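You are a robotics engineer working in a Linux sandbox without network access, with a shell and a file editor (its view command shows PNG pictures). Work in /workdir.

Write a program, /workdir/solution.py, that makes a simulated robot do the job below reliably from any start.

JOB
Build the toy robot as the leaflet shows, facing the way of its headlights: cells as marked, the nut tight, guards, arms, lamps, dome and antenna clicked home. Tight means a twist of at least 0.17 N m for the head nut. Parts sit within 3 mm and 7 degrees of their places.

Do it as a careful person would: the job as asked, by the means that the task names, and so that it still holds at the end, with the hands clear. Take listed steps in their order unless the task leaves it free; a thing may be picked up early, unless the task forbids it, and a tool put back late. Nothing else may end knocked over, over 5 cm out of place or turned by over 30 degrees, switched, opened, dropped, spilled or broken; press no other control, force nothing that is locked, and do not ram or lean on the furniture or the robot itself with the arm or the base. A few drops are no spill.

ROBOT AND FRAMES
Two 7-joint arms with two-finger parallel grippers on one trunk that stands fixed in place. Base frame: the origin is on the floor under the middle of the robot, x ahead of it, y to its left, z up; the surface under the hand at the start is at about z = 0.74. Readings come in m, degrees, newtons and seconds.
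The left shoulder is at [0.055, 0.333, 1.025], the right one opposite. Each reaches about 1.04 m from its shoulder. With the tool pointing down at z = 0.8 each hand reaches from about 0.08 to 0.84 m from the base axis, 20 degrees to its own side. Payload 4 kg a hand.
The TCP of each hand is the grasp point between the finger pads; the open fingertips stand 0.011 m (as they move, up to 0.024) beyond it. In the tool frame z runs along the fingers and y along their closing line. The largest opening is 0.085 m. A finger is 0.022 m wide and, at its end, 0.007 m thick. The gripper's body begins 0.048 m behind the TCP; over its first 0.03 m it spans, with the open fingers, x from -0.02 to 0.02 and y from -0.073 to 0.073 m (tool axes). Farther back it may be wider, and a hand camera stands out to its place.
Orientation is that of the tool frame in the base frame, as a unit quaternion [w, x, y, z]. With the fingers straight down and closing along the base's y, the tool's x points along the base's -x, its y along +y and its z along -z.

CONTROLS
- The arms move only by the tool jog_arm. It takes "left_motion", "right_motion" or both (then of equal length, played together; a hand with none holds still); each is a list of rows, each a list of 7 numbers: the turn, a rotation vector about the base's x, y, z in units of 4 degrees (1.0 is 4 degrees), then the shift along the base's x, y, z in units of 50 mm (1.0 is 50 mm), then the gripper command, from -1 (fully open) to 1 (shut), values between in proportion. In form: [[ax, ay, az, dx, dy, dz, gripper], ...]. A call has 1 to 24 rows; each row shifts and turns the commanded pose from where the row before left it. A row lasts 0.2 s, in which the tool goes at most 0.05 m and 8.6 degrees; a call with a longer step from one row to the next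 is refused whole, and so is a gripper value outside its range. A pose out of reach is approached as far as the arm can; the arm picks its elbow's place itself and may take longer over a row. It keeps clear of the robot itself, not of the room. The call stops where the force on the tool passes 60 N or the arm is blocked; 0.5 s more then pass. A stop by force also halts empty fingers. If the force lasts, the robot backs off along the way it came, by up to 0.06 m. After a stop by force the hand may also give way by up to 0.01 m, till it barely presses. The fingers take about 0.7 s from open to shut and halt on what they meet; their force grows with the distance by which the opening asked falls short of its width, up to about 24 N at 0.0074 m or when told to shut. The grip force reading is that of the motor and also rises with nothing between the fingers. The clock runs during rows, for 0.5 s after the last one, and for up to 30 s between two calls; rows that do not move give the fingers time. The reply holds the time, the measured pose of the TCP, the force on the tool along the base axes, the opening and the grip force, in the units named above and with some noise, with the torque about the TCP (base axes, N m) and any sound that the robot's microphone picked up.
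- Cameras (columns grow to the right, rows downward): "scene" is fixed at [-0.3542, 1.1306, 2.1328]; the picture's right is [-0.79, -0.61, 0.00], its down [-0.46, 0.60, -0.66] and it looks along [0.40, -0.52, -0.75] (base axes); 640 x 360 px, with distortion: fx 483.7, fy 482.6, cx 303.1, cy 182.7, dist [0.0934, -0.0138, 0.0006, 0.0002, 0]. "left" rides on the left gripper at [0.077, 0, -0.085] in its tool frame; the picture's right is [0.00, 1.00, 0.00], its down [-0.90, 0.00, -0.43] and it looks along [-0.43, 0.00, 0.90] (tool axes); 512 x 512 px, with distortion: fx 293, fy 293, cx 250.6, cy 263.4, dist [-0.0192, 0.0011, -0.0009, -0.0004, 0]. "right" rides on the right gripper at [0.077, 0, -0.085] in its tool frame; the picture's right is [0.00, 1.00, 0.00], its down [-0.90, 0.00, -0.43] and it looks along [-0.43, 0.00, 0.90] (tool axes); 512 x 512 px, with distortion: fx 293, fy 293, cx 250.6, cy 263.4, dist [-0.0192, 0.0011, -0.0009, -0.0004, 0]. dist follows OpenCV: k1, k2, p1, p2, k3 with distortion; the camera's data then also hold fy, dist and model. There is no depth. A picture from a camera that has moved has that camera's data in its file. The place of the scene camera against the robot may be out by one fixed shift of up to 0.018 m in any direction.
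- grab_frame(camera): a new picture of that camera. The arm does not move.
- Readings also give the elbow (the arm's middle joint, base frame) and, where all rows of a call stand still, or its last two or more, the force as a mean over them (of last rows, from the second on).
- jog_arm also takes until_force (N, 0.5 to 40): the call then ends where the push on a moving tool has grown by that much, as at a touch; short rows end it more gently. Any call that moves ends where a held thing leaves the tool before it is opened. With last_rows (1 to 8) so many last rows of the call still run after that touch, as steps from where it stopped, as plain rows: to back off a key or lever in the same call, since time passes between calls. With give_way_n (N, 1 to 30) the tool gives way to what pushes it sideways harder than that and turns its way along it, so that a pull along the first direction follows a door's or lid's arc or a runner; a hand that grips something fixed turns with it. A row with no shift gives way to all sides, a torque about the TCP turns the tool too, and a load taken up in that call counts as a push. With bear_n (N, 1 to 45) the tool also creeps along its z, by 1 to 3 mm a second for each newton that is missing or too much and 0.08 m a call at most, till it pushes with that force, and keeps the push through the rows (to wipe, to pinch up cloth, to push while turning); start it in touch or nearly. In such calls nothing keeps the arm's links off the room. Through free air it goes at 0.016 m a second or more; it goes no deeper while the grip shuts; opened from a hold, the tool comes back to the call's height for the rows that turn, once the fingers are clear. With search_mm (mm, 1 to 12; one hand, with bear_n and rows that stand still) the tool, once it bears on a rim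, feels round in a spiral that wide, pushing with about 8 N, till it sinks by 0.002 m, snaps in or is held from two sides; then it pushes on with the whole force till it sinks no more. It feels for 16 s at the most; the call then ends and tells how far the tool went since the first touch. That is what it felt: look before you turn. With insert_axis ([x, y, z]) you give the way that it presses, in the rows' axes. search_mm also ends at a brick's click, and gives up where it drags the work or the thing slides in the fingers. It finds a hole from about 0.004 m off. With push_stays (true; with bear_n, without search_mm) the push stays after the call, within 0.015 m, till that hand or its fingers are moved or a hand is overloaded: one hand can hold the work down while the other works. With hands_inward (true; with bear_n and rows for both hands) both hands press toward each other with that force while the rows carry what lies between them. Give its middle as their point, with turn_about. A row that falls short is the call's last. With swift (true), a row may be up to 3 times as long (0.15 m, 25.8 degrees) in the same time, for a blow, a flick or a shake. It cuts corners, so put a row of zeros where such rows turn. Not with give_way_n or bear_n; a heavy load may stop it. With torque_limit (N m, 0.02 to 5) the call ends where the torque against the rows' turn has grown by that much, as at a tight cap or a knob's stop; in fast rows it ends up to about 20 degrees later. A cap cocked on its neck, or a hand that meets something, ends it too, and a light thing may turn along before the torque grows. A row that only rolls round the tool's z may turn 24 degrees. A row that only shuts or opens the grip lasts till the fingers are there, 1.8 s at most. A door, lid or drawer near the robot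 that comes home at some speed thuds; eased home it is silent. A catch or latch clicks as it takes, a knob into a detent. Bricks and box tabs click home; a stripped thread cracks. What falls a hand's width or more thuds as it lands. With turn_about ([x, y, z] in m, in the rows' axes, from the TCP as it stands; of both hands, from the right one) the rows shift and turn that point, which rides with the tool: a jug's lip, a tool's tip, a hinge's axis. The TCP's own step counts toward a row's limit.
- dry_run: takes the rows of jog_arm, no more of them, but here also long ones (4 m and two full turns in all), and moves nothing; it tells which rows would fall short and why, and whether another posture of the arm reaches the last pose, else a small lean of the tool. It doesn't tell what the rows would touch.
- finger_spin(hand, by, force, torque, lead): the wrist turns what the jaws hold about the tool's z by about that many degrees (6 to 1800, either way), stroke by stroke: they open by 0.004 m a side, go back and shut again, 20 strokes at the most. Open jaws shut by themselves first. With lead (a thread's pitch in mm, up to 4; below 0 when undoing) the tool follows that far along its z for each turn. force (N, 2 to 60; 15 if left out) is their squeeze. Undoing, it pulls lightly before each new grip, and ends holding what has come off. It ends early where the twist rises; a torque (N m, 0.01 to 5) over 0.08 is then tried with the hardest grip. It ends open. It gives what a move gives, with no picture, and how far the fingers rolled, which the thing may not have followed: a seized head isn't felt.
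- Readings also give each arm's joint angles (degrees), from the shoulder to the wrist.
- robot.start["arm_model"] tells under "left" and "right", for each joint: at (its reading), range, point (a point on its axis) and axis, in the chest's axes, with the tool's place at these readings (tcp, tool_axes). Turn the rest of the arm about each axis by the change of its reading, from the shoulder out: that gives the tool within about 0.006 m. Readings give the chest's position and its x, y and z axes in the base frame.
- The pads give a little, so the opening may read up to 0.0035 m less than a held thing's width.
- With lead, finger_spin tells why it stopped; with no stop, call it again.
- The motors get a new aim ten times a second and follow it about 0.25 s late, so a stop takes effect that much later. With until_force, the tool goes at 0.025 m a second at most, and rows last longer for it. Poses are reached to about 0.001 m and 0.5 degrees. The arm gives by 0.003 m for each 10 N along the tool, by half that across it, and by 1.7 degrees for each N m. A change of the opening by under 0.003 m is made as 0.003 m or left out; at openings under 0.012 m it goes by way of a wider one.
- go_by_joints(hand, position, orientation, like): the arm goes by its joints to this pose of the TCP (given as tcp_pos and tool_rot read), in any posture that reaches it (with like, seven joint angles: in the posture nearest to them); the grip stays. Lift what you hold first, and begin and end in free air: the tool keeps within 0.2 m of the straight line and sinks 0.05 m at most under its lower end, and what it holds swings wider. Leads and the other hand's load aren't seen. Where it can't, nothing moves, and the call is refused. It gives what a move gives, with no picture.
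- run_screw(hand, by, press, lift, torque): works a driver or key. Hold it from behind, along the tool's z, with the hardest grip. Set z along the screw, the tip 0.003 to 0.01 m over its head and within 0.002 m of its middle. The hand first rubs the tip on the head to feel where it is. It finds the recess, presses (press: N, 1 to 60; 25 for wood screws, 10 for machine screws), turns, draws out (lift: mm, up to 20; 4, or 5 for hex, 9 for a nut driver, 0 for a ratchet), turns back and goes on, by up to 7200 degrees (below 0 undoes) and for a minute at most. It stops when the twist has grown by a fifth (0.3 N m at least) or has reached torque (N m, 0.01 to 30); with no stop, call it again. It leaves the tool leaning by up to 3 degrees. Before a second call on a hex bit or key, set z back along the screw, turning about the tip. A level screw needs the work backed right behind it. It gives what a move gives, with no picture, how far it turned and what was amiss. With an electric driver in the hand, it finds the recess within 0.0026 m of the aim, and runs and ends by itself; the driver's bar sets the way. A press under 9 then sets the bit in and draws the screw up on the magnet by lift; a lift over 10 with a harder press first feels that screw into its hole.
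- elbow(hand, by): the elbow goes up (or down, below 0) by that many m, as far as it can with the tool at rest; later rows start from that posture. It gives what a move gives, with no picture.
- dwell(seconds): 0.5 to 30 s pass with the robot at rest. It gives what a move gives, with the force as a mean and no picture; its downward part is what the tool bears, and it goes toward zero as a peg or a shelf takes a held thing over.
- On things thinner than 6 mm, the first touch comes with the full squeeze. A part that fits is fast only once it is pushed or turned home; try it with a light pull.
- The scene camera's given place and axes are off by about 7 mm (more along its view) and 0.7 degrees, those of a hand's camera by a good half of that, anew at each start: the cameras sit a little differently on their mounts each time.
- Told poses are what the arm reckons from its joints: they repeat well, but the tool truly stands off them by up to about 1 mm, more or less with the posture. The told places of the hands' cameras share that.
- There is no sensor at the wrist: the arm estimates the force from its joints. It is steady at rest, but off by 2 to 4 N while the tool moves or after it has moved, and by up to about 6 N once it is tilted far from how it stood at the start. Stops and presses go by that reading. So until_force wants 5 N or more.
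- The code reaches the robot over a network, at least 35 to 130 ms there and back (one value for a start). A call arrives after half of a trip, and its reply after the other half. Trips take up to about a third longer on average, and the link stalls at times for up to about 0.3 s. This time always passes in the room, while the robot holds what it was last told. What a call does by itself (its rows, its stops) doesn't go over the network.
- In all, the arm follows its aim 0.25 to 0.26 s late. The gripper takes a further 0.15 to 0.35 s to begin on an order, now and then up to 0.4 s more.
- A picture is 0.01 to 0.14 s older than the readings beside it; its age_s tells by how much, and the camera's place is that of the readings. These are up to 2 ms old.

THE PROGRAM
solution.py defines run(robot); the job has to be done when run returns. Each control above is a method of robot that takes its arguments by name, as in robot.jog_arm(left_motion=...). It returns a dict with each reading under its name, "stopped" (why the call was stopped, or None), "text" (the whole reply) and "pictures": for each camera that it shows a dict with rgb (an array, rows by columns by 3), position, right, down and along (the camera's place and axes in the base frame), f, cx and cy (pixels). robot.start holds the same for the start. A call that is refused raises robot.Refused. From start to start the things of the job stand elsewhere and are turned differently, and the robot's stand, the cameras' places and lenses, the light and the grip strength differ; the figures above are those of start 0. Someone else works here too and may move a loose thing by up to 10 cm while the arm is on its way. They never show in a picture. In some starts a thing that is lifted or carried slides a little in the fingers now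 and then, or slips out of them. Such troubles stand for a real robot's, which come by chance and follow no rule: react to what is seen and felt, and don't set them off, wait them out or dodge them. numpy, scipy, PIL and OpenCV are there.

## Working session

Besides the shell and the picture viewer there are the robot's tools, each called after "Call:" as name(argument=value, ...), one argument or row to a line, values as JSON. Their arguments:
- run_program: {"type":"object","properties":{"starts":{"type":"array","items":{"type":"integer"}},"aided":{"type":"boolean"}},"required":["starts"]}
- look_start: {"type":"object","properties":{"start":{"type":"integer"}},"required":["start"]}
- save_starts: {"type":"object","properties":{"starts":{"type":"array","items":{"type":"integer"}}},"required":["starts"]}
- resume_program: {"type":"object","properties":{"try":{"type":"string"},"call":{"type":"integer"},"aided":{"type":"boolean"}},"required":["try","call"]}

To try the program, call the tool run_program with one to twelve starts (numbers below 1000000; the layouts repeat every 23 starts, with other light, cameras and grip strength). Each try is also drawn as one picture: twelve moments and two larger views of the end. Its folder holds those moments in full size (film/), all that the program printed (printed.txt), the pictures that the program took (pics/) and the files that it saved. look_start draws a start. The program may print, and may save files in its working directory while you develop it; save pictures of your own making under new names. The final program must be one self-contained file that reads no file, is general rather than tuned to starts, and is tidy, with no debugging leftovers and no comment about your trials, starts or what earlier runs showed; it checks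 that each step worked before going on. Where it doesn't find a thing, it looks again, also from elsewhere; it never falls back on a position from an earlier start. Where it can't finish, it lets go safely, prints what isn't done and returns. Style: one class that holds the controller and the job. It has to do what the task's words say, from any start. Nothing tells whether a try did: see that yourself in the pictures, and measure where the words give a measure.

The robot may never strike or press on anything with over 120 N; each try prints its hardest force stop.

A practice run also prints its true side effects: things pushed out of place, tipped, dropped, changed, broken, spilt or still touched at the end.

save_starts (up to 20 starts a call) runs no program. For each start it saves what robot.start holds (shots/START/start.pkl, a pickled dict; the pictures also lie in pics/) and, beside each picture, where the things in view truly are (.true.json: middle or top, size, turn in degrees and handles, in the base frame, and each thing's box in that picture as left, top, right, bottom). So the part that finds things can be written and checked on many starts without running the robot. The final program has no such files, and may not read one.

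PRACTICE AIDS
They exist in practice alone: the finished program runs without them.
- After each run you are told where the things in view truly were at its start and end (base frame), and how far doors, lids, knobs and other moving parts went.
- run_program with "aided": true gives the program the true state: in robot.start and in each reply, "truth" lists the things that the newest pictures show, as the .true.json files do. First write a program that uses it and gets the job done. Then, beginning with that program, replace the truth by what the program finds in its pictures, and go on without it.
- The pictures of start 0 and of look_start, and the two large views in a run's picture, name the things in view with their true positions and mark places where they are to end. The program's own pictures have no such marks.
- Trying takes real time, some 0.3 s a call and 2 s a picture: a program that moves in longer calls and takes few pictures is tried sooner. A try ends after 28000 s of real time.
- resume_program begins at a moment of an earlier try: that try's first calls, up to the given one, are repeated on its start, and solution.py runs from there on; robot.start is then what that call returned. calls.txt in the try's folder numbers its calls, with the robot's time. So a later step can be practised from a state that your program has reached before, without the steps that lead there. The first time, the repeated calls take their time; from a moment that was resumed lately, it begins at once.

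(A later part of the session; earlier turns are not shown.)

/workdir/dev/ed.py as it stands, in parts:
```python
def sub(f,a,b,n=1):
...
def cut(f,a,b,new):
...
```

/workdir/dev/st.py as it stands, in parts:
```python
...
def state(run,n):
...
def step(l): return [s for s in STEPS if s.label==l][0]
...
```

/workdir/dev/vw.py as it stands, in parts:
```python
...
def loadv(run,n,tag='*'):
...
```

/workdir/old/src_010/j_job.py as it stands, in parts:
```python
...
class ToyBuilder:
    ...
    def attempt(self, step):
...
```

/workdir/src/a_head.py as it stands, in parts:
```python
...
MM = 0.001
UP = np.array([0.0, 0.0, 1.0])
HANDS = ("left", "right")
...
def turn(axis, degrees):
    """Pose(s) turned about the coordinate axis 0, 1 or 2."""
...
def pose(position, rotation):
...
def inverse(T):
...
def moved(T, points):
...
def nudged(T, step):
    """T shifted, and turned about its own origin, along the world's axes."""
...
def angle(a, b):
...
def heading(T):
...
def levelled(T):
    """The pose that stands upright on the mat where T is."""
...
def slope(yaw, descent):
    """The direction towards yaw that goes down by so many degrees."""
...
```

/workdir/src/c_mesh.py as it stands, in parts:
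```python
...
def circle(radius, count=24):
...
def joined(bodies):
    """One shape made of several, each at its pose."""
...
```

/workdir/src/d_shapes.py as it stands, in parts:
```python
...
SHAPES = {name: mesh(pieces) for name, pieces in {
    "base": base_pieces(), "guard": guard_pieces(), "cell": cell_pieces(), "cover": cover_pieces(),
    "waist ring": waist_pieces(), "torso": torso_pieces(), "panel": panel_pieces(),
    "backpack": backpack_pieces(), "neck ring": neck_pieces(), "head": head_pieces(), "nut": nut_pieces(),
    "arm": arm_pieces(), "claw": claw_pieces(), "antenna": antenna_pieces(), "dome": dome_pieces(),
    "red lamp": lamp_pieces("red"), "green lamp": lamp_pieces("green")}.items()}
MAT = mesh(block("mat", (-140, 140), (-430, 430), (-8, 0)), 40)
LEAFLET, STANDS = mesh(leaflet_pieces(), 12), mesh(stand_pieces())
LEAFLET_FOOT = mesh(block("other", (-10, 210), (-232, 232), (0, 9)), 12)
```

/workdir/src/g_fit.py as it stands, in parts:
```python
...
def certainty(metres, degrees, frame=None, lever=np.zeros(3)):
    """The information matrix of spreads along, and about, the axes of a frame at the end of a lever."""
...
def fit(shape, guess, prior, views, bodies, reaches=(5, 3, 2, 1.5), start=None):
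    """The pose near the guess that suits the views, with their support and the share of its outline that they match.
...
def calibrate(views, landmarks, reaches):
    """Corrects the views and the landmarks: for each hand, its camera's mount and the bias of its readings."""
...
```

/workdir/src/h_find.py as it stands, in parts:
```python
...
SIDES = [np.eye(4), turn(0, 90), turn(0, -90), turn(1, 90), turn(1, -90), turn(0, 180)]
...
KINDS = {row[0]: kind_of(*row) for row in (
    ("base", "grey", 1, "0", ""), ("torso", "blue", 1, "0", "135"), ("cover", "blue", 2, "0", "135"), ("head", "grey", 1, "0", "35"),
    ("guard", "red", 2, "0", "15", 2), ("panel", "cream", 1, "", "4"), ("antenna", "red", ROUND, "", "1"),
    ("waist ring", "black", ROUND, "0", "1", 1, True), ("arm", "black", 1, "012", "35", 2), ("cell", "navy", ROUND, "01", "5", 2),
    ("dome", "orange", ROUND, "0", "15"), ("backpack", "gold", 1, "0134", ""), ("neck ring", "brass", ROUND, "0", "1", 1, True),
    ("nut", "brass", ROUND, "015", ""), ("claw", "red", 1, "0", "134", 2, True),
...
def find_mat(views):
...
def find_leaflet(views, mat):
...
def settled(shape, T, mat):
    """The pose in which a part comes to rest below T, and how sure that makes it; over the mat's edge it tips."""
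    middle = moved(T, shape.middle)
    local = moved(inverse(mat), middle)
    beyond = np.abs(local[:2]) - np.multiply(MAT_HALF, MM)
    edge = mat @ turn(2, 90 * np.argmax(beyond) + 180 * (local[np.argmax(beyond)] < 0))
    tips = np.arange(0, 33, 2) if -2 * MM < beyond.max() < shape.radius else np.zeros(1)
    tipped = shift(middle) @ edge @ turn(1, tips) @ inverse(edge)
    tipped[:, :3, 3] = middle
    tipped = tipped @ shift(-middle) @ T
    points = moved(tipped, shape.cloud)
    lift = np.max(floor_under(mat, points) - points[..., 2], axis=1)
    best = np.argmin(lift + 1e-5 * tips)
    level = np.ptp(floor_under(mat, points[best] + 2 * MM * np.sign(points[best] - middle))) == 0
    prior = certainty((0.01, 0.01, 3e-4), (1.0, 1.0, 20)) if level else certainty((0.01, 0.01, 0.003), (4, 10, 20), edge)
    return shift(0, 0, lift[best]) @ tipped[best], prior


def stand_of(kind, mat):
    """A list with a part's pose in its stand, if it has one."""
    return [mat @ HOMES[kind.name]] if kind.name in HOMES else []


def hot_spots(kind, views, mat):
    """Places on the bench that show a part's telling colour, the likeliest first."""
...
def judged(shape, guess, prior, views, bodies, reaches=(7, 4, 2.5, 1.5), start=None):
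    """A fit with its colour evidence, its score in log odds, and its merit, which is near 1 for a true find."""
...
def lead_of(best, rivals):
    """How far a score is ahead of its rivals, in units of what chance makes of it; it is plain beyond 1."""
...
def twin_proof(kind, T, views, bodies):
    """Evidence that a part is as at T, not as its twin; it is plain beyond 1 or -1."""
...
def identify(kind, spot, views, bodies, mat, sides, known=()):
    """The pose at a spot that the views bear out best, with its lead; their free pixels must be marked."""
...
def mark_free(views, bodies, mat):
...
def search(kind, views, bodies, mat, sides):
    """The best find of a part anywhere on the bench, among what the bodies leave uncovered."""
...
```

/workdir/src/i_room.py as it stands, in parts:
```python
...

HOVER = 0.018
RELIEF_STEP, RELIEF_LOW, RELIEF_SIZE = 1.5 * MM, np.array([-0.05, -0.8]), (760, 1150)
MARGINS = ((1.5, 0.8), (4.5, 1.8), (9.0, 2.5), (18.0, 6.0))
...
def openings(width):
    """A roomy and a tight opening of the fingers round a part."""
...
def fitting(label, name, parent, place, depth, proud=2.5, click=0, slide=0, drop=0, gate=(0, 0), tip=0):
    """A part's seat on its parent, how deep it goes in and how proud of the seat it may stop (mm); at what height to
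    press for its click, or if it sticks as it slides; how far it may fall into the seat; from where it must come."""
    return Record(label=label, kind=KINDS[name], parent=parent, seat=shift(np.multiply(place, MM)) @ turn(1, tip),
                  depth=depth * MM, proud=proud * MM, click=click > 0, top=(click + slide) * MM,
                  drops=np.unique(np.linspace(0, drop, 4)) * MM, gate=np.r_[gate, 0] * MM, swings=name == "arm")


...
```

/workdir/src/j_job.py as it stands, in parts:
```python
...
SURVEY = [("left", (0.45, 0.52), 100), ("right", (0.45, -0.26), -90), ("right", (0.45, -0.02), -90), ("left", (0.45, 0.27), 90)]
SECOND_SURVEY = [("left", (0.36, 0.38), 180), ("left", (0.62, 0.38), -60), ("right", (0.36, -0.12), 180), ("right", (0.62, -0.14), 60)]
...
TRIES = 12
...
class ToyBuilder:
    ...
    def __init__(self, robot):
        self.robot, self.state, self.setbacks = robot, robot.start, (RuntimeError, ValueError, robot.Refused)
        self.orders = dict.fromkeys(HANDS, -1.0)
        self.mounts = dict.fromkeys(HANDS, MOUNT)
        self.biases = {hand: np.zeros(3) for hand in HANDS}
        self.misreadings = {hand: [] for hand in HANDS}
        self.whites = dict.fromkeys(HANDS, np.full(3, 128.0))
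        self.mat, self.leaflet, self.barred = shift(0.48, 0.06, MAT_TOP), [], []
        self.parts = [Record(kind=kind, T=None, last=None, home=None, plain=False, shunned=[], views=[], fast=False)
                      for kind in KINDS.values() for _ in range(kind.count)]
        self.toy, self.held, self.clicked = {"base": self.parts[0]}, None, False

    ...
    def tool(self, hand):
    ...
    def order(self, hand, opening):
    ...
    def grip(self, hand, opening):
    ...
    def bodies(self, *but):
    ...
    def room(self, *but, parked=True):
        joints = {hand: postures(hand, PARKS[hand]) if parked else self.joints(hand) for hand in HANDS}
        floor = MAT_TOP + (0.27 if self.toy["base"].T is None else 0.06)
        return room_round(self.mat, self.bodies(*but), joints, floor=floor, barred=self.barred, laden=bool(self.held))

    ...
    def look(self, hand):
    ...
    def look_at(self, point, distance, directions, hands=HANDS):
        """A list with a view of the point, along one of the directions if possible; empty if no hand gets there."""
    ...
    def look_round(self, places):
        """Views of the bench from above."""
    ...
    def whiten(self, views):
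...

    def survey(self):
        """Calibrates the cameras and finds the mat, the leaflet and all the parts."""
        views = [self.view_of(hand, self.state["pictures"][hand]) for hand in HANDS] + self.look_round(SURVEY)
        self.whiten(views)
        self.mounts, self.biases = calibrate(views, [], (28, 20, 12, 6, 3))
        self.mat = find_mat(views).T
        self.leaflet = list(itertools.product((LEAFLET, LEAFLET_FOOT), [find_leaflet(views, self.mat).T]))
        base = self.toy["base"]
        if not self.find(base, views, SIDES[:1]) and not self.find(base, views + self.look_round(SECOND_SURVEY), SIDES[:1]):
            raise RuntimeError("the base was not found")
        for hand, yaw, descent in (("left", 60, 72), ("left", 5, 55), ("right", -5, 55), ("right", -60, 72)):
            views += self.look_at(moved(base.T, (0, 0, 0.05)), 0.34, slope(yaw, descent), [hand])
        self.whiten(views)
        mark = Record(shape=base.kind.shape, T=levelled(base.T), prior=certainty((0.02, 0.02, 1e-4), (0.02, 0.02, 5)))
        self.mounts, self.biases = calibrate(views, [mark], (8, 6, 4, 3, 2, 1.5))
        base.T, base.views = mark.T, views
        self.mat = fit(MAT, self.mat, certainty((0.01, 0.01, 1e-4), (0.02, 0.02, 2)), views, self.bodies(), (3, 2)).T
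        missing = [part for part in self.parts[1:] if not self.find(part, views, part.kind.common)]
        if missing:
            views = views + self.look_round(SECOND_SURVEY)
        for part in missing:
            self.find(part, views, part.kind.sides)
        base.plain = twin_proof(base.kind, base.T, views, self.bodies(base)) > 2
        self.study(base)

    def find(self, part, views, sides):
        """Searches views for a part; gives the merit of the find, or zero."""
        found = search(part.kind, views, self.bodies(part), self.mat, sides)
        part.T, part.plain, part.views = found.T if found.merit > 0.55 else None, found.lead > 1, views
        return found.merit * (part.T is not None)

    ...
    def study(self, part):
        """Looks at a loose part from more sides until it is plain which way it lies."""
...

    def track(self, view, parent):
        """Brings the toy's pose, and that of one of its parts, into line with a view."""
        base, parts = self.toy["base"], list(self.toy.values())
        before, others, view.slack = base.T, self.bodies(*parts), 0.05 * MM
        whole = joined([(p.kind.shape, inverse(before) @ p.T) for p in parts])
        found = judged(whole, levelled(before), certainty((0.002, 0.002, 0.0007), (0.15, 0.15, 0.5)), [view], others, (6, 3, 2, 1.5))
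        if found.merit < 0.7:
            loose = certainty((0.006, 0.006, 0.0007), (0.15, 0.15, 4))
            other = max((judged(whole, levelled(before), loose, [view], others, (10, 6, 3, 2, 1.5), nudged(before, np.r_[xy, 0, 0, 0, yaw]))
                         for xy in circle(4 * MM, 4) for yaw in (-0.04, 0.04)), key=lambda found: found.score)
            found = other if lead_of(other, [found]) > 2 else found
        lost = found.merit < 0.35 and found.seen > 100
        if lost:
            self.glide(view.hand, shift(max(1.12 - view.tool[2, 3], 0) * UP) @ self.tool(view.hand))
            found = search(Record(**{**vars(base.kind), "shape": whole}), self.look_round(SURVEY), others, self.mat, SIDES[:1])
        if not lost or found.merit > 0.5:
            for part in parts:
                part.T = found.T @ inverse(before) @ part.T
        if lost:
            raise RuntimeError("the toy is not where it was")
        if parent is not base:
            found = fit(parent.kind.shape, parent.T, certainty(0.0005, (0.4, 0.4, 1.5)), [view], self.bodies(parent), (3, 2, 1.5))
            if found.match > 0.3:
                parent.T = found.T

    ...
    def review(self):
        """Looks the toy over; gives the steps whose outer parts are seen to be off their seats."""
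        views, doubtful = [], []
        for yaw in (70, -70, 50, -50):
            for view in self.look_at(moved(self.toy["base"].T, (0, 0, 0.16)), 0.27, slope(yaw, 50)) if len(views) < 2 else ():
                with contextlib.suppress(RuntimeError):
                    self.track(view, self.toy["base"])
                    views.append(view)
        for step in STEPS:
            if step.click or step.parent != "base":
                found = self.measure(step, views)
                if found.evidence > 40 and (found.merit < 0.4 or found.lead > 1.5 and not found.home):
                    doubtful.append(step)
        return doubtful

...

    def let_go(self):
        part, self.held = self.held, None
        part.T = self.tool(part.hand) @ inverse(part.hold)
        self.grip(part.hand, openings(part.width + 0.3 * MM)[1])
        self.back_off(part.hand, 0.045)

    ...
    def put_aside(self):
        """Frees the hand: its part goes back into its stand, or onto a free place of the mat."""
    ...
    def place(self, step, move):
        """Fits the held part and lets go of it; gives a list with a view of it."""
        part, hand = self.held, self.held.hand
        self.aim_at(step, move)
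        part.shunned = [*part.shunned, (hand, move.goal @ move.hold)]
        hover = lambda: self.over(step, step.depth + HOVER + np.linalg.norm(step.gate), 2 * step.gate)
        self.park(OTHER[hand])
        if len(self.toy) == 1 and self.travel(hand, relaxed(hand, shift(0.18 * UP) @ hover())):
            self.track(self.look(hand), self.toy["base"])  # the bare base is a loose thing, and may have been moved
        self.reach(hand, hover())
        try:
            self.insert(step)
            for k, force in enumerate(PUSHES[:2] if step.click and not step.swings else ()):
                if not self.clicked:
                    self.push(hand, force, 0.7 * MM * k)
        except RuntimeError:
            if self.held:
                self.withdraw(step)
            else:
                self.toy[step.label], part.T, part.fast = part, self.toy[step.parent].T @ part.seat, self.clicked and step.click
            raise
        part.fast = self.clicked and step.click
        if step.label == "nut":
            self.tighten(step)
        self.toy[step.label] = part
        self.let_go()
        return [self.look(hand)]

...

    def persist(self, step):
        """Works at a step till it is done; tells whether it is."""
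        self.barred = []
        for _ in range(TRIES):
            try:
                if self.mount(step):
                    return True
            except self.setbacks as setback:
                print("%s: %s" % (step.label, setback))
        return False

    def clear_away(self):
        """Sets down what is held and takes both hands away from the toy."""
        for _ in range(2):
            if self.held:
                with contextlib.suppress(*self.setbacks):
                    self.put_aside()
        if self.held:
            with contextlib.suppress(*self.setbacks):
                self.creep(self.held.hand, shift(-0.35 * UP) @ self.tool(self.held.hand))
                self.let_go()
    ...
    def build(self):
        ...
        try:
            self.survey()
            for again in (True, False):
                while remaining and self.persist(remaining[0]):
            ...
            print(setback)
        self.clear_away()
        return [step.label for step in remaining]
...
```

```bash
cd /workdir/dev; cat S.py py; cat > q11.py <<'E'
from vw import *
from st import state
import S
B=state('020_start175',681)
parts=list(B.toy.values()); before=B.toy['base'].T
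whole=joined([(p.kind.shape,inverse(before)@p.T) for p in parts])
print(whole.middle,whole.centre,whole.radius,len(whole.cloud))
others=B.bodies(*parts)
for ns in ((87,88,89,90),(134,135,136,137),(148,149,150,151)):
    views=[loadv(175,n) for n in ns]
    for v in views: v.slack=4e-4
    kind=Record(**{**vars(KINDS['base']),'shape':whole})
    mark_free(views,others,B.mat)
    t=time.time()
    for spot in hot_spots(kind,views,B.mat)[:5]:
        f=identify(kind,spot,views,others,B.mat,SIDES[:1])
        print(spot.round(3),'->',f.T[:3,3].round(3),round(heading(f.T)),'tilt %.1f merit %.2f score %.0f'%(angle(f.T[:3,2],UP),f.merit,f.score))
    print(time.time()-t)
E
./py q11.py; grep -n "def joined" -A22 ../src/c_mesh.py; grep -n "def levelled" -A5 ../src/a_head.py ../src/*.py | head
```

```text
import sys,glob,os; sys.path.insert(0,'/workdir/dev')
os.environ.setdefault('OPENBLAS_NUM_THREADS','1')
import linecache
_src=''.join(open(_f).read() for _f in sorted(glob.glob('/workdir/src/*.py')))
_src=_src.replace('return Record(points=points[keep], normal','return Record(share=share[keep], edges=edges[edge][keep], points=points[keep], normal')
linecache.cache['SRC']=(len(_src),None,_src.splitlines(True),'SRC')
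exec(compile(_src,'SRC','exec'))
cv2.setNumThreads(1)
np.set_printoptions(precision=4,suppress=True,linewidth=160)
#!/bin/bash
cd /workdir/dev; PYTHONPATH=/workdir/dev:$PYTHONPATH exec python "$@"
[0.0008 0.     0.0304] [ 0.0045 -0.      0.1134] 0.14303011074302519 35859
[0.562 0.294 0.78 ] -> [0.519 0.24  0.745] 64 tilt 1.7 merit 0.31 score -122
[0.455 0.519 0.78 ] -> [0.397 0.599 0.752] 13 tilt 3.5 merit -0.40 score -2533
[0.424 0.691 0.78 ] -> [0.36  0.749 0.741] 44 tilt 0.8 merit -0.27 score -522
4.9300737380981445
[0.458 0.303 0.78 ] -> [0.512 0.244 0.747] 78 tilt 1.5 merit 0.33 score 43
[0.444 0.567 0.78 ] -> [0.392 0.627 0.741] -90 tilt 5.3 merit -0.23 score -1400
[0.562 0.294 0.78 ] -> [0.513 0.243 0.747] 74 tilt 2.1 merit 0.33 score -16
5.098604440689087
[ 0.436 -0.009  0.779] -> [0.454 0.011 0.748] -6 tilt 2.2 merit -0.13 score -1158
[ 0.43  -0.253  0.779] -> [ 0.45  -0.257  0.75 ] 2 tilt 1.5 merit -0.13 score -1724
[0.566 0.302 0.78 ] -> [0.523 0.247 0.74 ] 74 tilt 2.7 merit 0.44 score 410
5.760913133621216
112:def joined(bodies):
113-    """One shape made of several, each at its pose."""
114-    gather = lambda piece: np.concatenate([piece(k, shape, T) for k, (shape, T) in enumerate(bodies)])
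115-    first_point, first_face = (np.cumsum([0] + [len(getattr(s, name)) for s, _ in bodies]) for name in ("points", "faces"))
116-    corners = gather(lambda k, s, T: moved(T, s.corners))
117-    centre = (corners.min(0) + corners.max(0)) / 2
118-    return Record(points=gather(lambda k, s, T: moved(T, s.points)), faces=gather(lambda k, s, T: s.faces + first_point[k]),
119-                  materials=gather(lambda k, s, T: s.materials), normals=gather(lambda k, s, T: s.normals @ T[:3, :3].T),
120-                  cloud=gather(lambda k, s, T: moved(T, s.cloud)), edges=gather(lambda k, s, T: s.edges + first_point[k]),
121-                  beside=gather(lambda k, s, T: s.beside + first_face[k]), sharp=gather(lambda k, s, T: s.sharp),
122-                  corners=corners, middle=moved(bodies[0][1], bodies[0][0].middle), centre=centre,
123-                  radius=np.linalg.norm(corners - centre, axis=1).max())
../src/a_head.py:91:def levelled(T):
../src/a_head.py-92-    """The pose that stands upright on the mat where T is."""
../src/a_head.py-93-    return pose(np.r_[T[:2, 3], MAT_TOP], turn(2, heading(T)))
../src/a_head.py-94-
../src/a_head.py-95-
../src/a_head.py-96-def slope(yaw, descent):
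--
../src/a_head.py:91:def levelled(T):
../src/a_head.py-92-    """The pose that stands upright on the mat where T is."""
../src/a_head.py-93-    return pose(np.r_[T[:2, 3], MAT_TOP], turn(2, heading(T)))
```

```bash
cd /workdir/dev; cat q8.py | head -40; cat ed.py; cat q4.py; sed -n 60,116p ../src/a_head.py
```

```text
from st import *
for run,n,l in (('019_start147',700,'right claw'),('019_start160',635,'right claw'),('019_start147',128,'right cell'),('019_start150',281,'backpack'),('019_start150',868,'dome')):
    B=state(run,n); st=step(l); part=min(B.loose(st.kind),key=lambda p:p.T[0,3]); part.shunned=[]
    m=B.best_fitting(st,part,B.room(part),part.T); part.hold,part.hand,part.width=m.hold,m.hand,m.width; B.held=part; B.aim_at(st,m)
    start=shift(0,0,.025)@m.start@m.hold; goal=B.over(st,st.depth+HOVER)
    loads=[np.r_[hand_points(m.width),moved(inverse(part.hold),part.kind.shape.cloud[::7])]]*3
    legs=route(B.room(part),m.hand,postures(m.hand,start)[0],start,goal,loads)
    print(run,l,start[:3,3].round(2),inland(B.mat,start[:3,3]).round(2),[leg[-1][:3,3].round(2).tolist() for leg in legs], min(inland(B.mat,T[:3,3]) for leg in legs[1:] for T in leg).round(2))
def sub(f,a,b,n=1):
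    f='/workdir/'+f; s=open(f).read(); assert s.count(a)>=1,(f,a); open(f,'w').write(s.replace(a,b) if n==0 else s.replace(a,b,n))
def cut(f,a,b,new):
    f='/workdir/'+f; s=open(f).read(); i=s.index(a); j=s.index(b,i) if b else len(s); open(f,'w').write(s[:i]+new+s[j:])
A,Bk,C,D,Er,F,G,H,I,J=['src/'+n+'.py' for n in 'a_head b_kin c_mesh d_shapes e_render f_colour g_fit h_find i_room j_job'.split()]
DBG='dev/dbg.py'
from st import *
import sys,re
label=sys.argv[1]
for f in sorted(glob.glob('/workdir/runs/01[39]*/log.txt')):
    m=re.search(r'== %s  #(\d+)'%label,open(f).read())
    if not m: continue
    run=f.split('/')[-2]; B=state(run,int(m.group(1))); st=step(label); parts=[p for p in B.loose(st.kind) if p.T is not None]
    if not parts: continue
    part=parts[0]; part.shunned=[]; room=B.room(part); d=B.best_fitting(st,part,room,part.T)
    if not np.isfinite(d.cost): print(run,'inf'); continue
    tool=d.goal@d.hold; eye=(inverse(B.toy['base'].T)@tool@MOUNT)[:3,3]
    print(run,desc(d),'tipz %.0f'%(d.hold[2,3]*1000),'eye',(eye*1000).round(),'j6',postures(d.hand,shift(0,0,.017)@tool)[0,5].round(),'toy',round(heading(B.toy['base'].T)))
    return pose(T[:3, 3] + step[:3], Rotation.from_rotvec(step[3:]).as_matrix() @ T[:3, :3])


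def offset(A, B):
    """The step for which nudged(B, step) is A."""
    return np.r_[A[:3, 3] - B[:3, 3], Rotation.from_matrix(A[:3, :3] @ B[:3, :3].T).as_rotvec()]


def apart(A, B):
    """Distance and angle in degrees between two poses."""
    step = offset(A, B)
    return np.linalg.norm(step[:3]), np.degrees(np.linalg.norm(step[3:]))


def angle(a, b):
    return np.degrees(np.arccos(np.clip(np.sum(unit(a) * unit(b), axis=-1), -1, 1)))


def aligning(a, b):
    """The least turn that takes direction a to direction b."""
    return pose(np.zeros(3), Rotation.align_vectors([unit(b)], [unit(a)])[0].as_matrix())


def bearing(direction):
    return np.degrees(np.arctan2(direction[1], direction[0]))


def heading(T):
    return bearing(T[:, 0])


def levelled(T):
    """The pose that stands upright on the mat where T is."""
    return pose(np.r_[T[:2, 3], MAT_TOP], turn(2, heading(T)))


def slope(yaw, descent):
    """The direction towards yaw that goes down by so many degrees."""
    return (turn(2, yaw) @ turn(1, descent))[:3, 0]


def downward(yaw, lean=0.0):
    """The tool pointing down with its camera looking towards yaw; it leans that way too."""
    return turn(2, yaw) @ turn(1, 180.0 - lean)


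def eased(rows):
    """Shares of a way for steps of at most one of its rows, shorter at the two ends."""
    count = int(np.ceil(rows + 1e-6))
    return np.r_[0.35, 1:count, count - 0.35, count] / count if count > 1 else np.ones(1)


def between(A, B, stride):
    """Poses on the straight way from A to B."""
    distance, degrees = apart(B, A)
    return [nudged(A, share * offset(B, A)) for share in eased(max(distance / stride, degrees / 8))]
```

```bash
cd /workdir/dev; cat > e8.py <<'E'
from ed import *
# the toy may stand astride the mat's edge
cut(A,'def levelled(T):','def slope(','')
sub(H,'''    tips = np.arange(0, 33, 2) if -2 * MM < beyond.max() < shape.radius else np.zeros(1)
''','''    stance = 0.06 if shape.radius > 0.1 else 2 * MM  # the toy tips as soon as one of its tracks is off
    tips = np.arange(0, 33, 2) if -stance < beyond.max() < shape.radius else np.zeros(1)
''')
sub(H,'''def stand_of(kind, mat):''','''def footing(T, mat, metres, degrees, play=1.0):
    """The toy's pose at the place of T, where it leans only if a track is beside the mat, and how sure that is."""
    rest = settled(SHAPES["base"], pose(T[:3, 3], turn(2, heading(T))), mat)[0]
    if angle(rest[:3, 2], UP) > 1:
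        rest, play = T if angle(T[:3, 2], rest[:3, 2]) < 2 else rest, 5.0
    return rest, certainty((metres, metres, 0.7 * MM * play), (0.15 * play, 0.15 * play, degrees))


def stand_of(kind, mat):''')
sub(J,'''        self.toy, self.held, self.clicked = {"base": self.parts[0]}, None, False''','''        self.toy, self.located, self.held, self.clicked = {"base": self.parts[0]}, False, None, False''')
sub(J,'''(0.27 if self.toy["base"].T is None else 0.06)''','''(0.06 if self.located else 0.27)''')
cut(J,'    def survey(self):','    def find(self, part','''    def take_bearings(self):
        """Finds the mat, the leaflet and the base, and calibrates the cameras on them; gives the views."""
        base, self.located = self.toy["base"], False
        views = [self.look(hand) for hand in HANDS] + self.look_round(SURVEY)
        self.whiten(views)
        self.mounts, self.biases = calibrate(views, [], (28, 20, 12, 6, 3))
        self.mat = find_mat(views).T
        self.leaflet = list(itertools.product((LEAFLET, LEAFLET_FOOT), [find_leaflet(views, self.mat).T]))
        if not self.find(base, views, SIDES[:1]) and not self.find(base, views + self.look_round(SECOND_SURVEY), SIDES[:1]):
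            raise RuntimeError("the base was not found")
        self.located = True
        for hand, yaw, descent in (("left", 60, 72), ("left", 5, 55), ("right", -5, 55), ("right", -60, 72)):
            views += self.look_at(moved(base.T, (0, 0, 0.05)), 0.34, slope(yaw, descent), [hand])
        self.whiten(views)
        mark = Record(shape=base.kind.shape)
        mark.T, mark.prior = footing(base.T, self.mat, 0.02, 5, 0.14)
        self.mounts, self.biases = calibrate(views, [mark], (8, 6, 4, 3, 2, 1.5))
        fits = [judged(mark.shape, mark.T, certainty(0.001, 0.3), [view], [], (2,)) for view in views[2:]]
        self.fits = fits
        if any(found.seen > 200 and found.merit < 0.4 for found in fits):
            raise RuntimeError("the base has not stayed where it was")
        base.T, base.views = mark.T, views
        self.mat = fit(MAT, self.mat, certainty((0.01, 0.01, 1e-4), (0.02, 0.02, 2)), views, self.bodies(), (3, 2)).T
        return views

    def survey(self):
        """Finds all the parts afresh."""
        for part in self.parts:
            part.T = None
        base, views = self.toy["base"], self.take_bearings()
        missing = [part for part in self.parts[1:] if not self.find(part, views, part.kind.common)]
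        if missing:
            views = views + self.look_round(SECOND_SURVEY)
        for part in missing:
            self.find(part, views, part.kind.sides)
        base.plain = twin_proof(base.kind, base.T, views, self.bodies(base)) > 2
        self.study(base)
        return True

''')
cut(J,'    def track(self, view, parent):','        if parent is not base:','''    def assembly(self):
        """The toy as one shape, and the bodies round it."""
        origin, parts = inverse(self.toy["base"].T), self.toy.values()
        return joined([(part.kind.shape, origin @ part.T) for part in parts]), self.bodies(*parts)

    def place_toy(self, T):
        change, self.located = T @ inverse(self.toy["base"].T), True
        for part in self.toy.values():
            part.T = change @ part.T

    def locate(self):
        """Searches the bench for the toy, if that was lost."""
        views = []
        for places in (SURVEY, SECOND_SURVEY):
            if not self.located:
                views += self.look_round(places)
                whole, others = self.assembly()
                found = search(Record(**{**vars(KINDS["base"]), "shape": whole}), views, others, self.mat, SIDES[:1])
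                if found.merit > 0.5:
                    self.place_toy(found.T)
        if not self.located:
            raise RuntimeError("the toy was not found")

    def track(self, view, parent):
        """Brings the toy's pose, and that of one of its parts, into line with a view."""
        base, (whole, others), view.slack = self.toy["base"], self.assembly(), 0.05 * MM
        found = judged(whole, *footing(base.T, self.mat, 0.002, 0.5), [view], others, (6, 3, 2, 1.5))
        if found.merit < 0.7:
            guess, prior = footing(base.T, self.mat, 0.006, 4)
            other = max((judged(whole, guess, prior, [view], others, (10, 6, 3, 2, 1.5), nudged(base.T, np.r_[xy, 0, 0, 0, yaw]))
                         for xy in circle(4 * MM, 4) for yaw in (-0.04, 0.04)), key=lambda found: found.score)
            found = other if lead_of(other, [found]) > 2 else found
        if found.merit < 0.35 and found.seen > 100:
            self.located = False
            raise RuntimeError("the toy is not where it was")
        self.place_toy(found.T)
''')
sub(J,'''                with contextlib.suppress(RuntimeError):
                    self.track(view, self.toy["base"])
                    views.append(view)
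''','''                with contextlib.suppress(RuntimeError):
                    self.track(view, self.toy["base"])
                    views.append(view)
                self.locate()
''')
sub(J,'''        if self.held:
            self.put_aside()
        views = []''','''        self.locate()
        if self.held:
            self.put_aside()
        views = []''')
cut(J,'    def persist(self, step):','    def clear_away','''    def persist(self, label, attempt, *arguments):
        """Makes attempts till one succeeds; tells whether one did."""
        self.barred = []
        for _ in range(TRIES):
            try:
                if attempt(*arguments):
                    return True
            except self.setbacks as setback:
                print("%s: %s" % (label, setback))
        return False

''')
cut(J,'        try:\n            self.survey()','        self.clear_away()','''        for again in (True, False) if self.persist("survey", self.survey) else ():
            while remaining and self.persist(remaining[0].label, self.mount, remaining[0]):
                del remaining[0]
            if remaining or not again:
                break
            with contextlib.suppress(*self.setbacks):
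                remaining = self.review()
''')
# arms: a higher hover, and the pinch at the wrist only if need be
sub(I,'HOVER = 0.018\n','')
sub(I,'''    return Record(label=label, kind=KINDS[name], parent''','''    swings = name == "arm"
    return Record(label=label, kind=KINDS[name], parent''')
sub(I,'''gate=np.r_[gate, 0] * MM, swings=name == "arm")''','''gate=np.r_[gate, 0] * MM, swings=swings,
                  hover=(depth + 18 + np.hypot(*gate) + 25 * swings) * MM)''')
sub(J,'step.depth + HOVER + np.linalg.norm(step.gate)','step.hover')
# setting down
sub(J,'''    def let_go(self):
        part, self.held = self.held, None
        part.T = self.tool(part.hand) @ inverse(part.hold)
        self.grip(part.hand, openings(part.width + 0.3 * MM)[1])
''','''    def let_go(self, spare=0.0):
        part, self.held = self.held, None
        part.T = self.tool(part.hand) @ inverse(part.hold)
        self.grip(part.hand, openings(part.width + 0.3 * MM)[1])
        self.order(part.hand, openings(part.width + 0.3 * MM)[1] + spare)
''')
E
python e8.py; sed -n '/def set_down/,/def put_aside/p' ../src/j_job.py; grep -n "levelled\|HOVER" ../src/*.py *.py | grep -v "^e[0-9]" | head
```

```text
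    def set_down(self, goal):
        """Leaves the held part on the mat."""
        part, hand, shape = self.held, self.held.hand, self.held.kind.shape
        self.reach(hand, shift(0.03 * UP) @ goal @ part.hold)
        with contextlib.suppress(RuntimeError):
            self.regard_held(self.look(hand))
        self.settle(hand, shift(0.02 * UP) @ goal @ part.hold)
        self.creep(hand, goal @ part.hold)
        self.let_go()
        upright = aligning(goal[:3, :3] @ side_of(goal)[2, :3], UP) @ goal
        part.T, part.views = standing(shape, upright, np.r_[moved(goal, shape.middle)[:2], MAT_TOP]), []
        self.inspect(part, self.look(hand))

    def put_aside(self):
h10.py:13:    r=judged(whole,levelled(base),certainty((0.002,0.002,0.0007),(0.15,0.15,0.5)),[v],others,(6,3,2,1.5))
h10.py:14:    w=judged(whole,shift(.025,.02,0)@levelled(base)@turn(2,10),certainty((0.002,0.002,0.0007),(0.15,0.15,0.5)),[v],others,(6,3,2,1.5))
p1.py:8:    get=backed_off(m.start@m.hold,.055); put=shift(m.goal[:3,1]*2*st.gate+UP*(st.depth+HOVER+abs(st.gate)))@m.goal@m.hold
p1.py:23:        direct=lambda T:best_move(part,room,T,goals,fines,st.depth+HOVER,True)
q2.py:10:goal=B.over(st,st.depth+HOVER)
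q8.py:5:    start=shift(0,0,.025)@m.start@m.hold; goal=B.over(st,st.depth+HOVER)
```

```bash
cd /workdir; ls src dev | head -100; wc -l src/*
```

```text
dev:
P_antenna.pkl
P_arm.pkl
P_backpack.pkl
P_base.pkl
P_cell.pkl
P_claw.pkl
P_cover.pkl
P_dome.pkl
P_green lamp.pkl
P_guard.pkl
P_head.pkl
P_neck ring.pkl
P_nut.pkl
P_panel.pkl
P_torso.pkl
P_waist ring.pkl
S.py
V.py
X.py
__pycache__
ba.py
build.py
c1.py
c2.py
cal1.pkl
cmp.py
colour.tpl
crops.py
d1.py
d2.py
d3.py
dall.sh
dbg.py
det0.pkl
det1.pkl
det10.pkl
det11.pkl
det12.pkl
det13.pkl
det14.pkl
det16.pkl
det18.pkl
det2.pkl
det20.pkl
det21.pkl
det3.pkl
det6.pkl
det7.pkl
det8.pkl
det9.pkl
dims.py
dims0.py
dims1.pkl
dims2.py
dims3.py
e1.py
e10.py
e11.py
e2.py
e3.py
e4.py
e5.py
e6.py
e7.py
e8.py
e9.py
ed.py
geo.py
gmm.py
h1.py
h10.py
h11.py
h12.py
h13.py
h2.py
h3.py
h3_guard.pkl
h3_held010.pkl
h3_held011.pkl
h3_lamp.pkl
h3a.txt
h3b.txt
h4.py
h5.py
h6.py
h7.py
h8.py
h9.py
ikfit.py
j1.py
lab.pkl
lab.py
lab2.pkl
lab2.py
lab3.pkl
lab3.py
lab4.py
lg.py
lib.py
   111 src/a_head.py
    98 src/b_kin.py
   123 src/c_mesh.py
   182 src/d_shapes.py
   106 src/e_render.py
    97 src/f_colour.py
   149 src/g_fit.py
   335 src/h_find.py
   456 src/i_room.py
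   741 src/j_job.py
  2398 total
```

```bash
cd /workdir; cat dev/dbg.py; cat dev/ed.py; cat dev/st.py; cat dev/build.py
```

```text
import pickle, time, sys, traceback, os, glob
np.set_printoptions(precision=2, suppress=True, linewidth=200)
cv2.setNumThreads(1)
LOG = open('log.txt', 'w', buffering=1)
def say(*a): print(*a, file=LOG)
B = None; CAP = 2700
FAULTS = [('panel', .25)] + [(n, .1) for n in ('left arm', 'right claw', 'green lamp', 'dome', 'antenna', 'backpack', 'nut')]
LAST = {}; WRONG = 0
def _spy(name):
    plain = globals()[name]
    def logged(*a, **k):
        f = plain(*a, **k); LAST.setdefault(name, []).append(Record(**{q: v for q, v in vars(f).items() if q != 'views'})); del LAST[name][:-30]
        return f
    globals()[name] = logged
for _n in ('fit', 'identify', 'on_seat', 'best_press', 'search', 'judged', 'in_fingers'): _spy(_n)
def d6(A, Bb, frame=None):
    d = offset(A, Bb); R = np.eye(3) if frame is None else frame[:3, :3]
    return '[%.1f %.1f %.1f | %.1f %.1f %.1f]' % (*(d[:3] @ R * 1000), *np.degrees(d[3:] @ R))
class Spy:
    def __init__(self, robot): self.real, self.start, self.Refused, self.n, self.hand = robot, robot.start, robot.Refused, 0, 'left'
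    def __getattr__(me, name):
        def f(**k):
            try: r = getattr(me.real, name)(**k)
            except me.Refused as e: say('      REFUSED', name, e); raise
            me.n += 1; t = r['text']
            if r.get('time', 0) > CAP: raise TimeoutError('cap')
            if name == 'grab_frame': return r
            extra = [l for l in t.split('\n') if not any(l.startswith(k) for k in ('time', 'left_', 'right_', 'chest', 'truth', 'left joints', 'right joints', 'stopped in'))]
            if name != 'dwell': me.hand = k.get('hand') or ('left' if 'left_motion' in k else 'right')
            h = me.hand
            if r['stopped'] or name not in ('jog_arm', 'dwell', 'elbow') or 'bear_n' in k or 'heard' in t or 'leant' in t:
                st = (r['stopped'] or '').replace('the force on the tool changed by as much as was asked; the commanded pose now lies on the row\'s line, as far along as the tool got', 'touch').replace('stopped in ', '')
                say('      #%d t=%.0f %s %s %s F=%s z=%.1f w=%.1f | %s' % (me.n, r['time'], name, {q: v for q, v in k.items() if 'motion' not in q and q != 'insert_axis'}, st, np.array(r[h + '_contact_force']), r[h + '_tcp_pos'][2] * 1000, r[h + '_grip_width'] * 1000, ' '.join(extra)[:400]))
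            return r
        return f
class Pick(pickle.Pickler):
    def persistent_id(self, o):
        if isinstance(o, Record):
            for n, k in KINDS.items():
                if o is k: return 'K' + n
            if o is LEAFLET: return 'L'
            if o is STANDS: return 'S'
            if o is LEAFLET_FOOT: return 'F'
            if hasattr(o, 'image'): return 'V'
class Unpick(pickle.Unpickler):
    def persistent_load(self, i): return KINDS[i[1:]] if i[0] == 'K' else {'L': LEAFLET, 'S': STANDS, 'F': LEAFLET_FOOT, 'V': None}[i]
class Dbg(ToyBuilder):
    cur = 'survey'; nv = 0; resumed = None
    def look(self, hand):
        v = super().look(hand); self.nv += 1; v.n = self.nv; v.width = self.width(hand)
        cv2.imwrite('v%03d.png' % v.n, v.image[:, :, ::-1]); self.keep(v, 'look', self.held)
        return v
    def keep(self, v, tag, focus):
        if not hasattr(v, 'n'): return
        parts = [(p.kind.name, p.T, p is focus) for p in self.parts if p.T is not None]
        for f in glob.glob('v%03d_look.pkl' % v.n): os.remove(f)
        pickle.dump(dict(tag=self.cur + ' ' + tag, camera=v.camera, tool=v.tool, told=v.told, focal=v.focal, centre=v.centre, white=v.white, hand=v.hand, hold0=getattr(v, 'hold0', None), width=v.width, parts=parts, toy={k: p.T for k, p in self.toy.items()}, fixtures=[self.leaflet[0][1], self.mat] if self.leaflet else [], truth=self.state.get('truth')), open('v%03d_%s.pkl' % (v.n, tag), 'wb'))
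    def recover(self, part):
        say('    RECOVER', part.kind.name, part.last); super().recover(part); say('    recovered', part.T[:3, 3], 'merit %.2f' % LAST['search'][-1].merit if LAST.get('search') else '')
    def travel(self, hand, goal, opening=0.085):
        r = super().travel(hand, goal, opening)
        if not r: say('    TRAVEL FAILED', hand, goal[:3, 3], d6(goal, self.tool(hand)), self.joints(hand), postures(hand, goal))
        return r
    faults = None; armed = 0
    def jog(self, hand, poses):
        if self.armed and self.held and self.held.hand == hand:
            if len(poses) < self.armed: self.armed -= len(poses)
            else:
                k, self.armed = self.armed, 0; super().jog(hand, poses[:k])
                say('  INJECTED DROP z=%.0f' % (self.tool(hand)[2, 3] * 1000)); self.grip(hand, self.held.width + 0.012); self.call('dwell', seconds=0.5); self.grip(hand, 0); poses = poses[k:]
        return super().jog(hand, poses)
    def survey(self):
        if self.resumed: return
        self.rng = np.random.default_rng(int(self.state['pictures']['left']['rgb'][::7, ::7].sum()))
        self.faults = [n for n, p in FAULTS if self.rng.random() < p] if self.state.get('truth') else []; say('faults', self.faults)
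        super().survey(); say('survey t=%.0f cpu=%.0f' % (self.state['time'], time.process_time()), 'base', self.toy['base'].T[:2, 3], round(heading(self.toy['base'].T)), 'missing', [p.kind.name for p in self.parts if p.T is None], 'unsure', [p.kind.name for p in self.parts if not p.plain])
    def persist(self, step):
        if self.resumed:
            if step.label != self.resumed: return True
            self.resumed = None; super().persist(step); raise TimeoutError('test done')
        return super().persist(step)
    def untangle(self, hand, room, loads):
        say('    UNTANGLE', hand, self.joints(hand), self.tool(hand)[:3, 3]); super().untangle(hand, room, loads); say('    untangled', self.joints(hand), self.tool(hand)[:3, 3])
    def drag(self, part):
        say('    DRAG', part.kind.name, part.T[:3, 3]); super().drag(part)
    def mount(self, step):
        with open('state_%04d.pkl' % self.robot.n, 'wb') as f: Pick(f).dump({k: v for k, v in vars(self).items() if k not in ('robot', 'setbacks', 'state')} | dict(clock=self.state['time'], tcp=self.state['left_tcp_pos'], joints0={h: self.joints(h) for h in HANDS}, ncalls=self.robot.n))
        try: r = super().mount(step)
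        except Exception as e:
            say('  !! SETBACK', repr(e), [f.name for f in traceback.extract_tb(e.__traceback__)][2:]); raise
        if not r: say('  !! AGAIN')
        return r
    def take(self, part, move):
        a, b = move.start @ move.hold, move.goal @ move.hold
        say('  take %s%s %s cost %.1f lean %.0f/%.0f open %.0f at %s up %.0f->%.0f tip %s' % (part.kind.name, ' TO HAND' * hasattr(move, 'onward'), move.hand, move.cost, angle(a[:3, 2], -UP), angle(b[:3, 2], -UP), move.opening * 1000, part.T[:3, 3], angle(move.start[:3, 2], UP), angle(move.goal[:3, 2], UP), (moved(move.hold, finger_tip(move.width) * UP) * 1000).round()))
        super().take(part, move); say('  taken w=%.1f/%.1f' % (self.width(move.hand) * 1000, move.width * 1000))
        if self.faults and self.cur in self.faults: self.faults.remove(self.cur); self.armed = int(self.rng.integers(*((8, 22) if self.cur == 'panel' else (2, 16))))
    def set_down(self, goal):
        say('  SET DOWN', self.held.kind.name, goal[:3, 3]); super().set_down(goal)
    def study(self, part):
        if not part.plain: say('    study', part.kind.name)
        super().study(part)
    def inspect(self, part, view):
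        T = part.T; LAST.pop('identify', 0)
        try: super().inspect(part, view)
        finally:
            i = LAST['identify']
            say('    v%d inspect' % view.n, part.T is not None and d6(part.T, T), 'm=%.2f' % i[0].merit, 'lead', ' '.join('%.1f' % f.lead for f in i), 'plain' if part.plain else 'UNSURE', 'ALONE' if len(i) > 1 and len(part.views) == 1 else ''); self.keep(view, 'inspect', part)
    def regard_held(self, view, doubt=False):
        part = self.held; h = part.hold; c = shift(part.kind.shape.centre); view.hold0 = h
        try: super().regard_held(view, doubt)
        finally:
            f = LAST['in_fingers'][-1]
            say('    v%d held %s m=%.2f n=%d' % (view.n, d6(inverse(part.hold) @ c, inverse(h) @ c), f.merit, f.seen)); self.keep(view, 'held', part)
    def track(self, view, parent):
        T = self.toy['base'].T; P = inverse(T) @ parent.T; LAST['judged'] = []
        try: super().track(view, parent)
        except RuntimeError: say('    v%d toy LOST' % view.n); raise
        T2 = self.toy['base'].T; F = LAST['judged']
        say('    v%d toy %s m=%.2f' % (view.n, d6(T2, T, T), F[0].merit), ('parent %s m=%.2f' % (d6(inverse(T2) @ parent.T, P), LAST['fit'][-1].match)) if parent is not self.toy['base'] else '')
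        if self.held: self.keep(view, 'held', self.held)
    def lower(self, step, peck):
        super().lower(step, peck); say('  lowered to %.1f' % (self.height(step) * 1000), 'peck', peck * 1000, 'F', np.array(self.state[self.held.hand + '_contact_force']))
    def press(self, step, part):
        say('  PRESS'); r = super().press(step, part); p = LAST['best_press'][-1]; say('  pressed', part.fast, p.hand, 'cost %.1f lean %.0f' % (p.cost, angle(p.tool[:3, 2], -UP))); return r
    def retake(self, step, part):
        say('  RETAKE'); return super().retake(step, part)
    def measure(self, step, views):
        f = super().measure(step, views); part = self.toy[step.label]; seat = nearest_alike(part.kind, self.toy[step.parent].T @ step.seat, f.T)
        if self.cur != 'review' or f.merit < .7 or not f.home:
            say('  v%d CHECK %s home=%s fast=%s %s m=%.2f lead %.1f ev %.0f' % (views[-1].n, step.label, f.home, part.fast, d6(f.T, seat, self.toy['base'].T), f.merit, f.lead, f.evidence))
        if self.cur != 'review': T = part.T; part.T = f.T; self.keep(views[-1], 'check', part); part.T = T
        return f
    def review(self):
        self.cur = 'review'; say('== review  #%d t=%.0f' % (self.robot.n, self.state['time'])); r = super().review()
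        say('  REVIEW', [s.label for s in r]); return r

def run(robot):
    global B, WRONG
    B = Dbg(Spy(robot))
    if robot.start['time'] > 1:
        best = None
        for f in sorted(glob.glob('/workdir/runs/*/state_*.pkl')):
            try: d = Unpick(open(f, 'rb')).load()
            except Exception: continue
            miss = sum(np.abs(d['joints0'][h] - B.joints(h)).sum() for h in HANDS) + abs(d['clock'] - robot.start['time']) / 50
            if best is None or miss < best[0]: best = miss, f, d
        say('resumed from', best[:2]); vars(B).update(best[2]); B.resumed = B.cur; B.robot.n = B.ncalls
        for p in B.parts: p.views = []
        B.faults, B.armed = [], 0
    try: left = B.build(); print('LEFT', left)
    except Exception as e: say(traceback.format_exc()); print('EXC', B.cur, repr(e))
    print('t=%.0f cpu=%.0f' % (B.state['time'], time.process_time())); say('== end t=%.0f' % B.state['time'])
def sub(f,a,b,n=1):
    f='/workdir/'+f; s=open(f).read(); assert s.count(a)>=1,(f,a); open(f,'w').write(s.replace(a,b) if n==0 else s.replace(a,b,n))
def cut(f,a,b,new):
    f='/workdir/'+f; s=open(f).read(); i=s.index(a); j=s.index(b,i) if b else len(s); open(f,'w').write(s[:i]+new+s[j:])
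A,Bk,C,D,Er,F,G,H,I,J=['src/'+n+'.py' for n in 'a_head b_kin c_mesh d_shapes e_render f_colour g_fit h_find i_room j_job'.split()]
DBG='dev/dbg.py'
# load a saved state for offline planning
from S import *
import pickle,glob,time,resource,cProfile,pstats
rss=lambda:resource.getrusage(0).ru_maxrss/1024
class Unpick(pickle.Unpickler):
    def persistent_load(self, i): return KINDS[i[1:]] if i[0] == 'K' else {'L': LEAFLET, 'S': STANDS, 'F': LEAFLET_FOOT, 'V': None}[i]
def state(run,n):
    f=glob.glob(f'/workdir/runs/{run}/state_{n:04d}.pkl')[0]; d=Unpick(open(f,'rb')).load()
    B=ToyBuilder(Record(start={},Refused=KeyError)); vars(B).update(d)
    for h in HANDS:
        B.state[h+'_joint angles']=d['joints0'][h]
    for p in B.parts: p.views=[]
    return B
def step(l): return [s for s in STEPS if s.label==l][0]
def desc(m):
    if not np.isfinite(m.cost): return 'inf'
    a,b=m.start@m.hold,m.goal@m.hold
    return '%.1f%s %d/%d w%.0f'%(m.cost,m.hand[0],angle(a[:3,2],-UP),angle(b[:3,2],-UP),m.width*1000)
import glob,sys
def source(upto='z'):
    return ''.join(open(f).read() for f in sorted(glob.glob('/workdir/src/*.py')) if f.split('/')[-1][0]<=upto)
if __name__=='__main__':
    s=source()
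    if len(sys.argv)>1: s+='\n\n'+open(sys.argv[1]).read()
    open('/workdir/solution.py','w').write(s)
```

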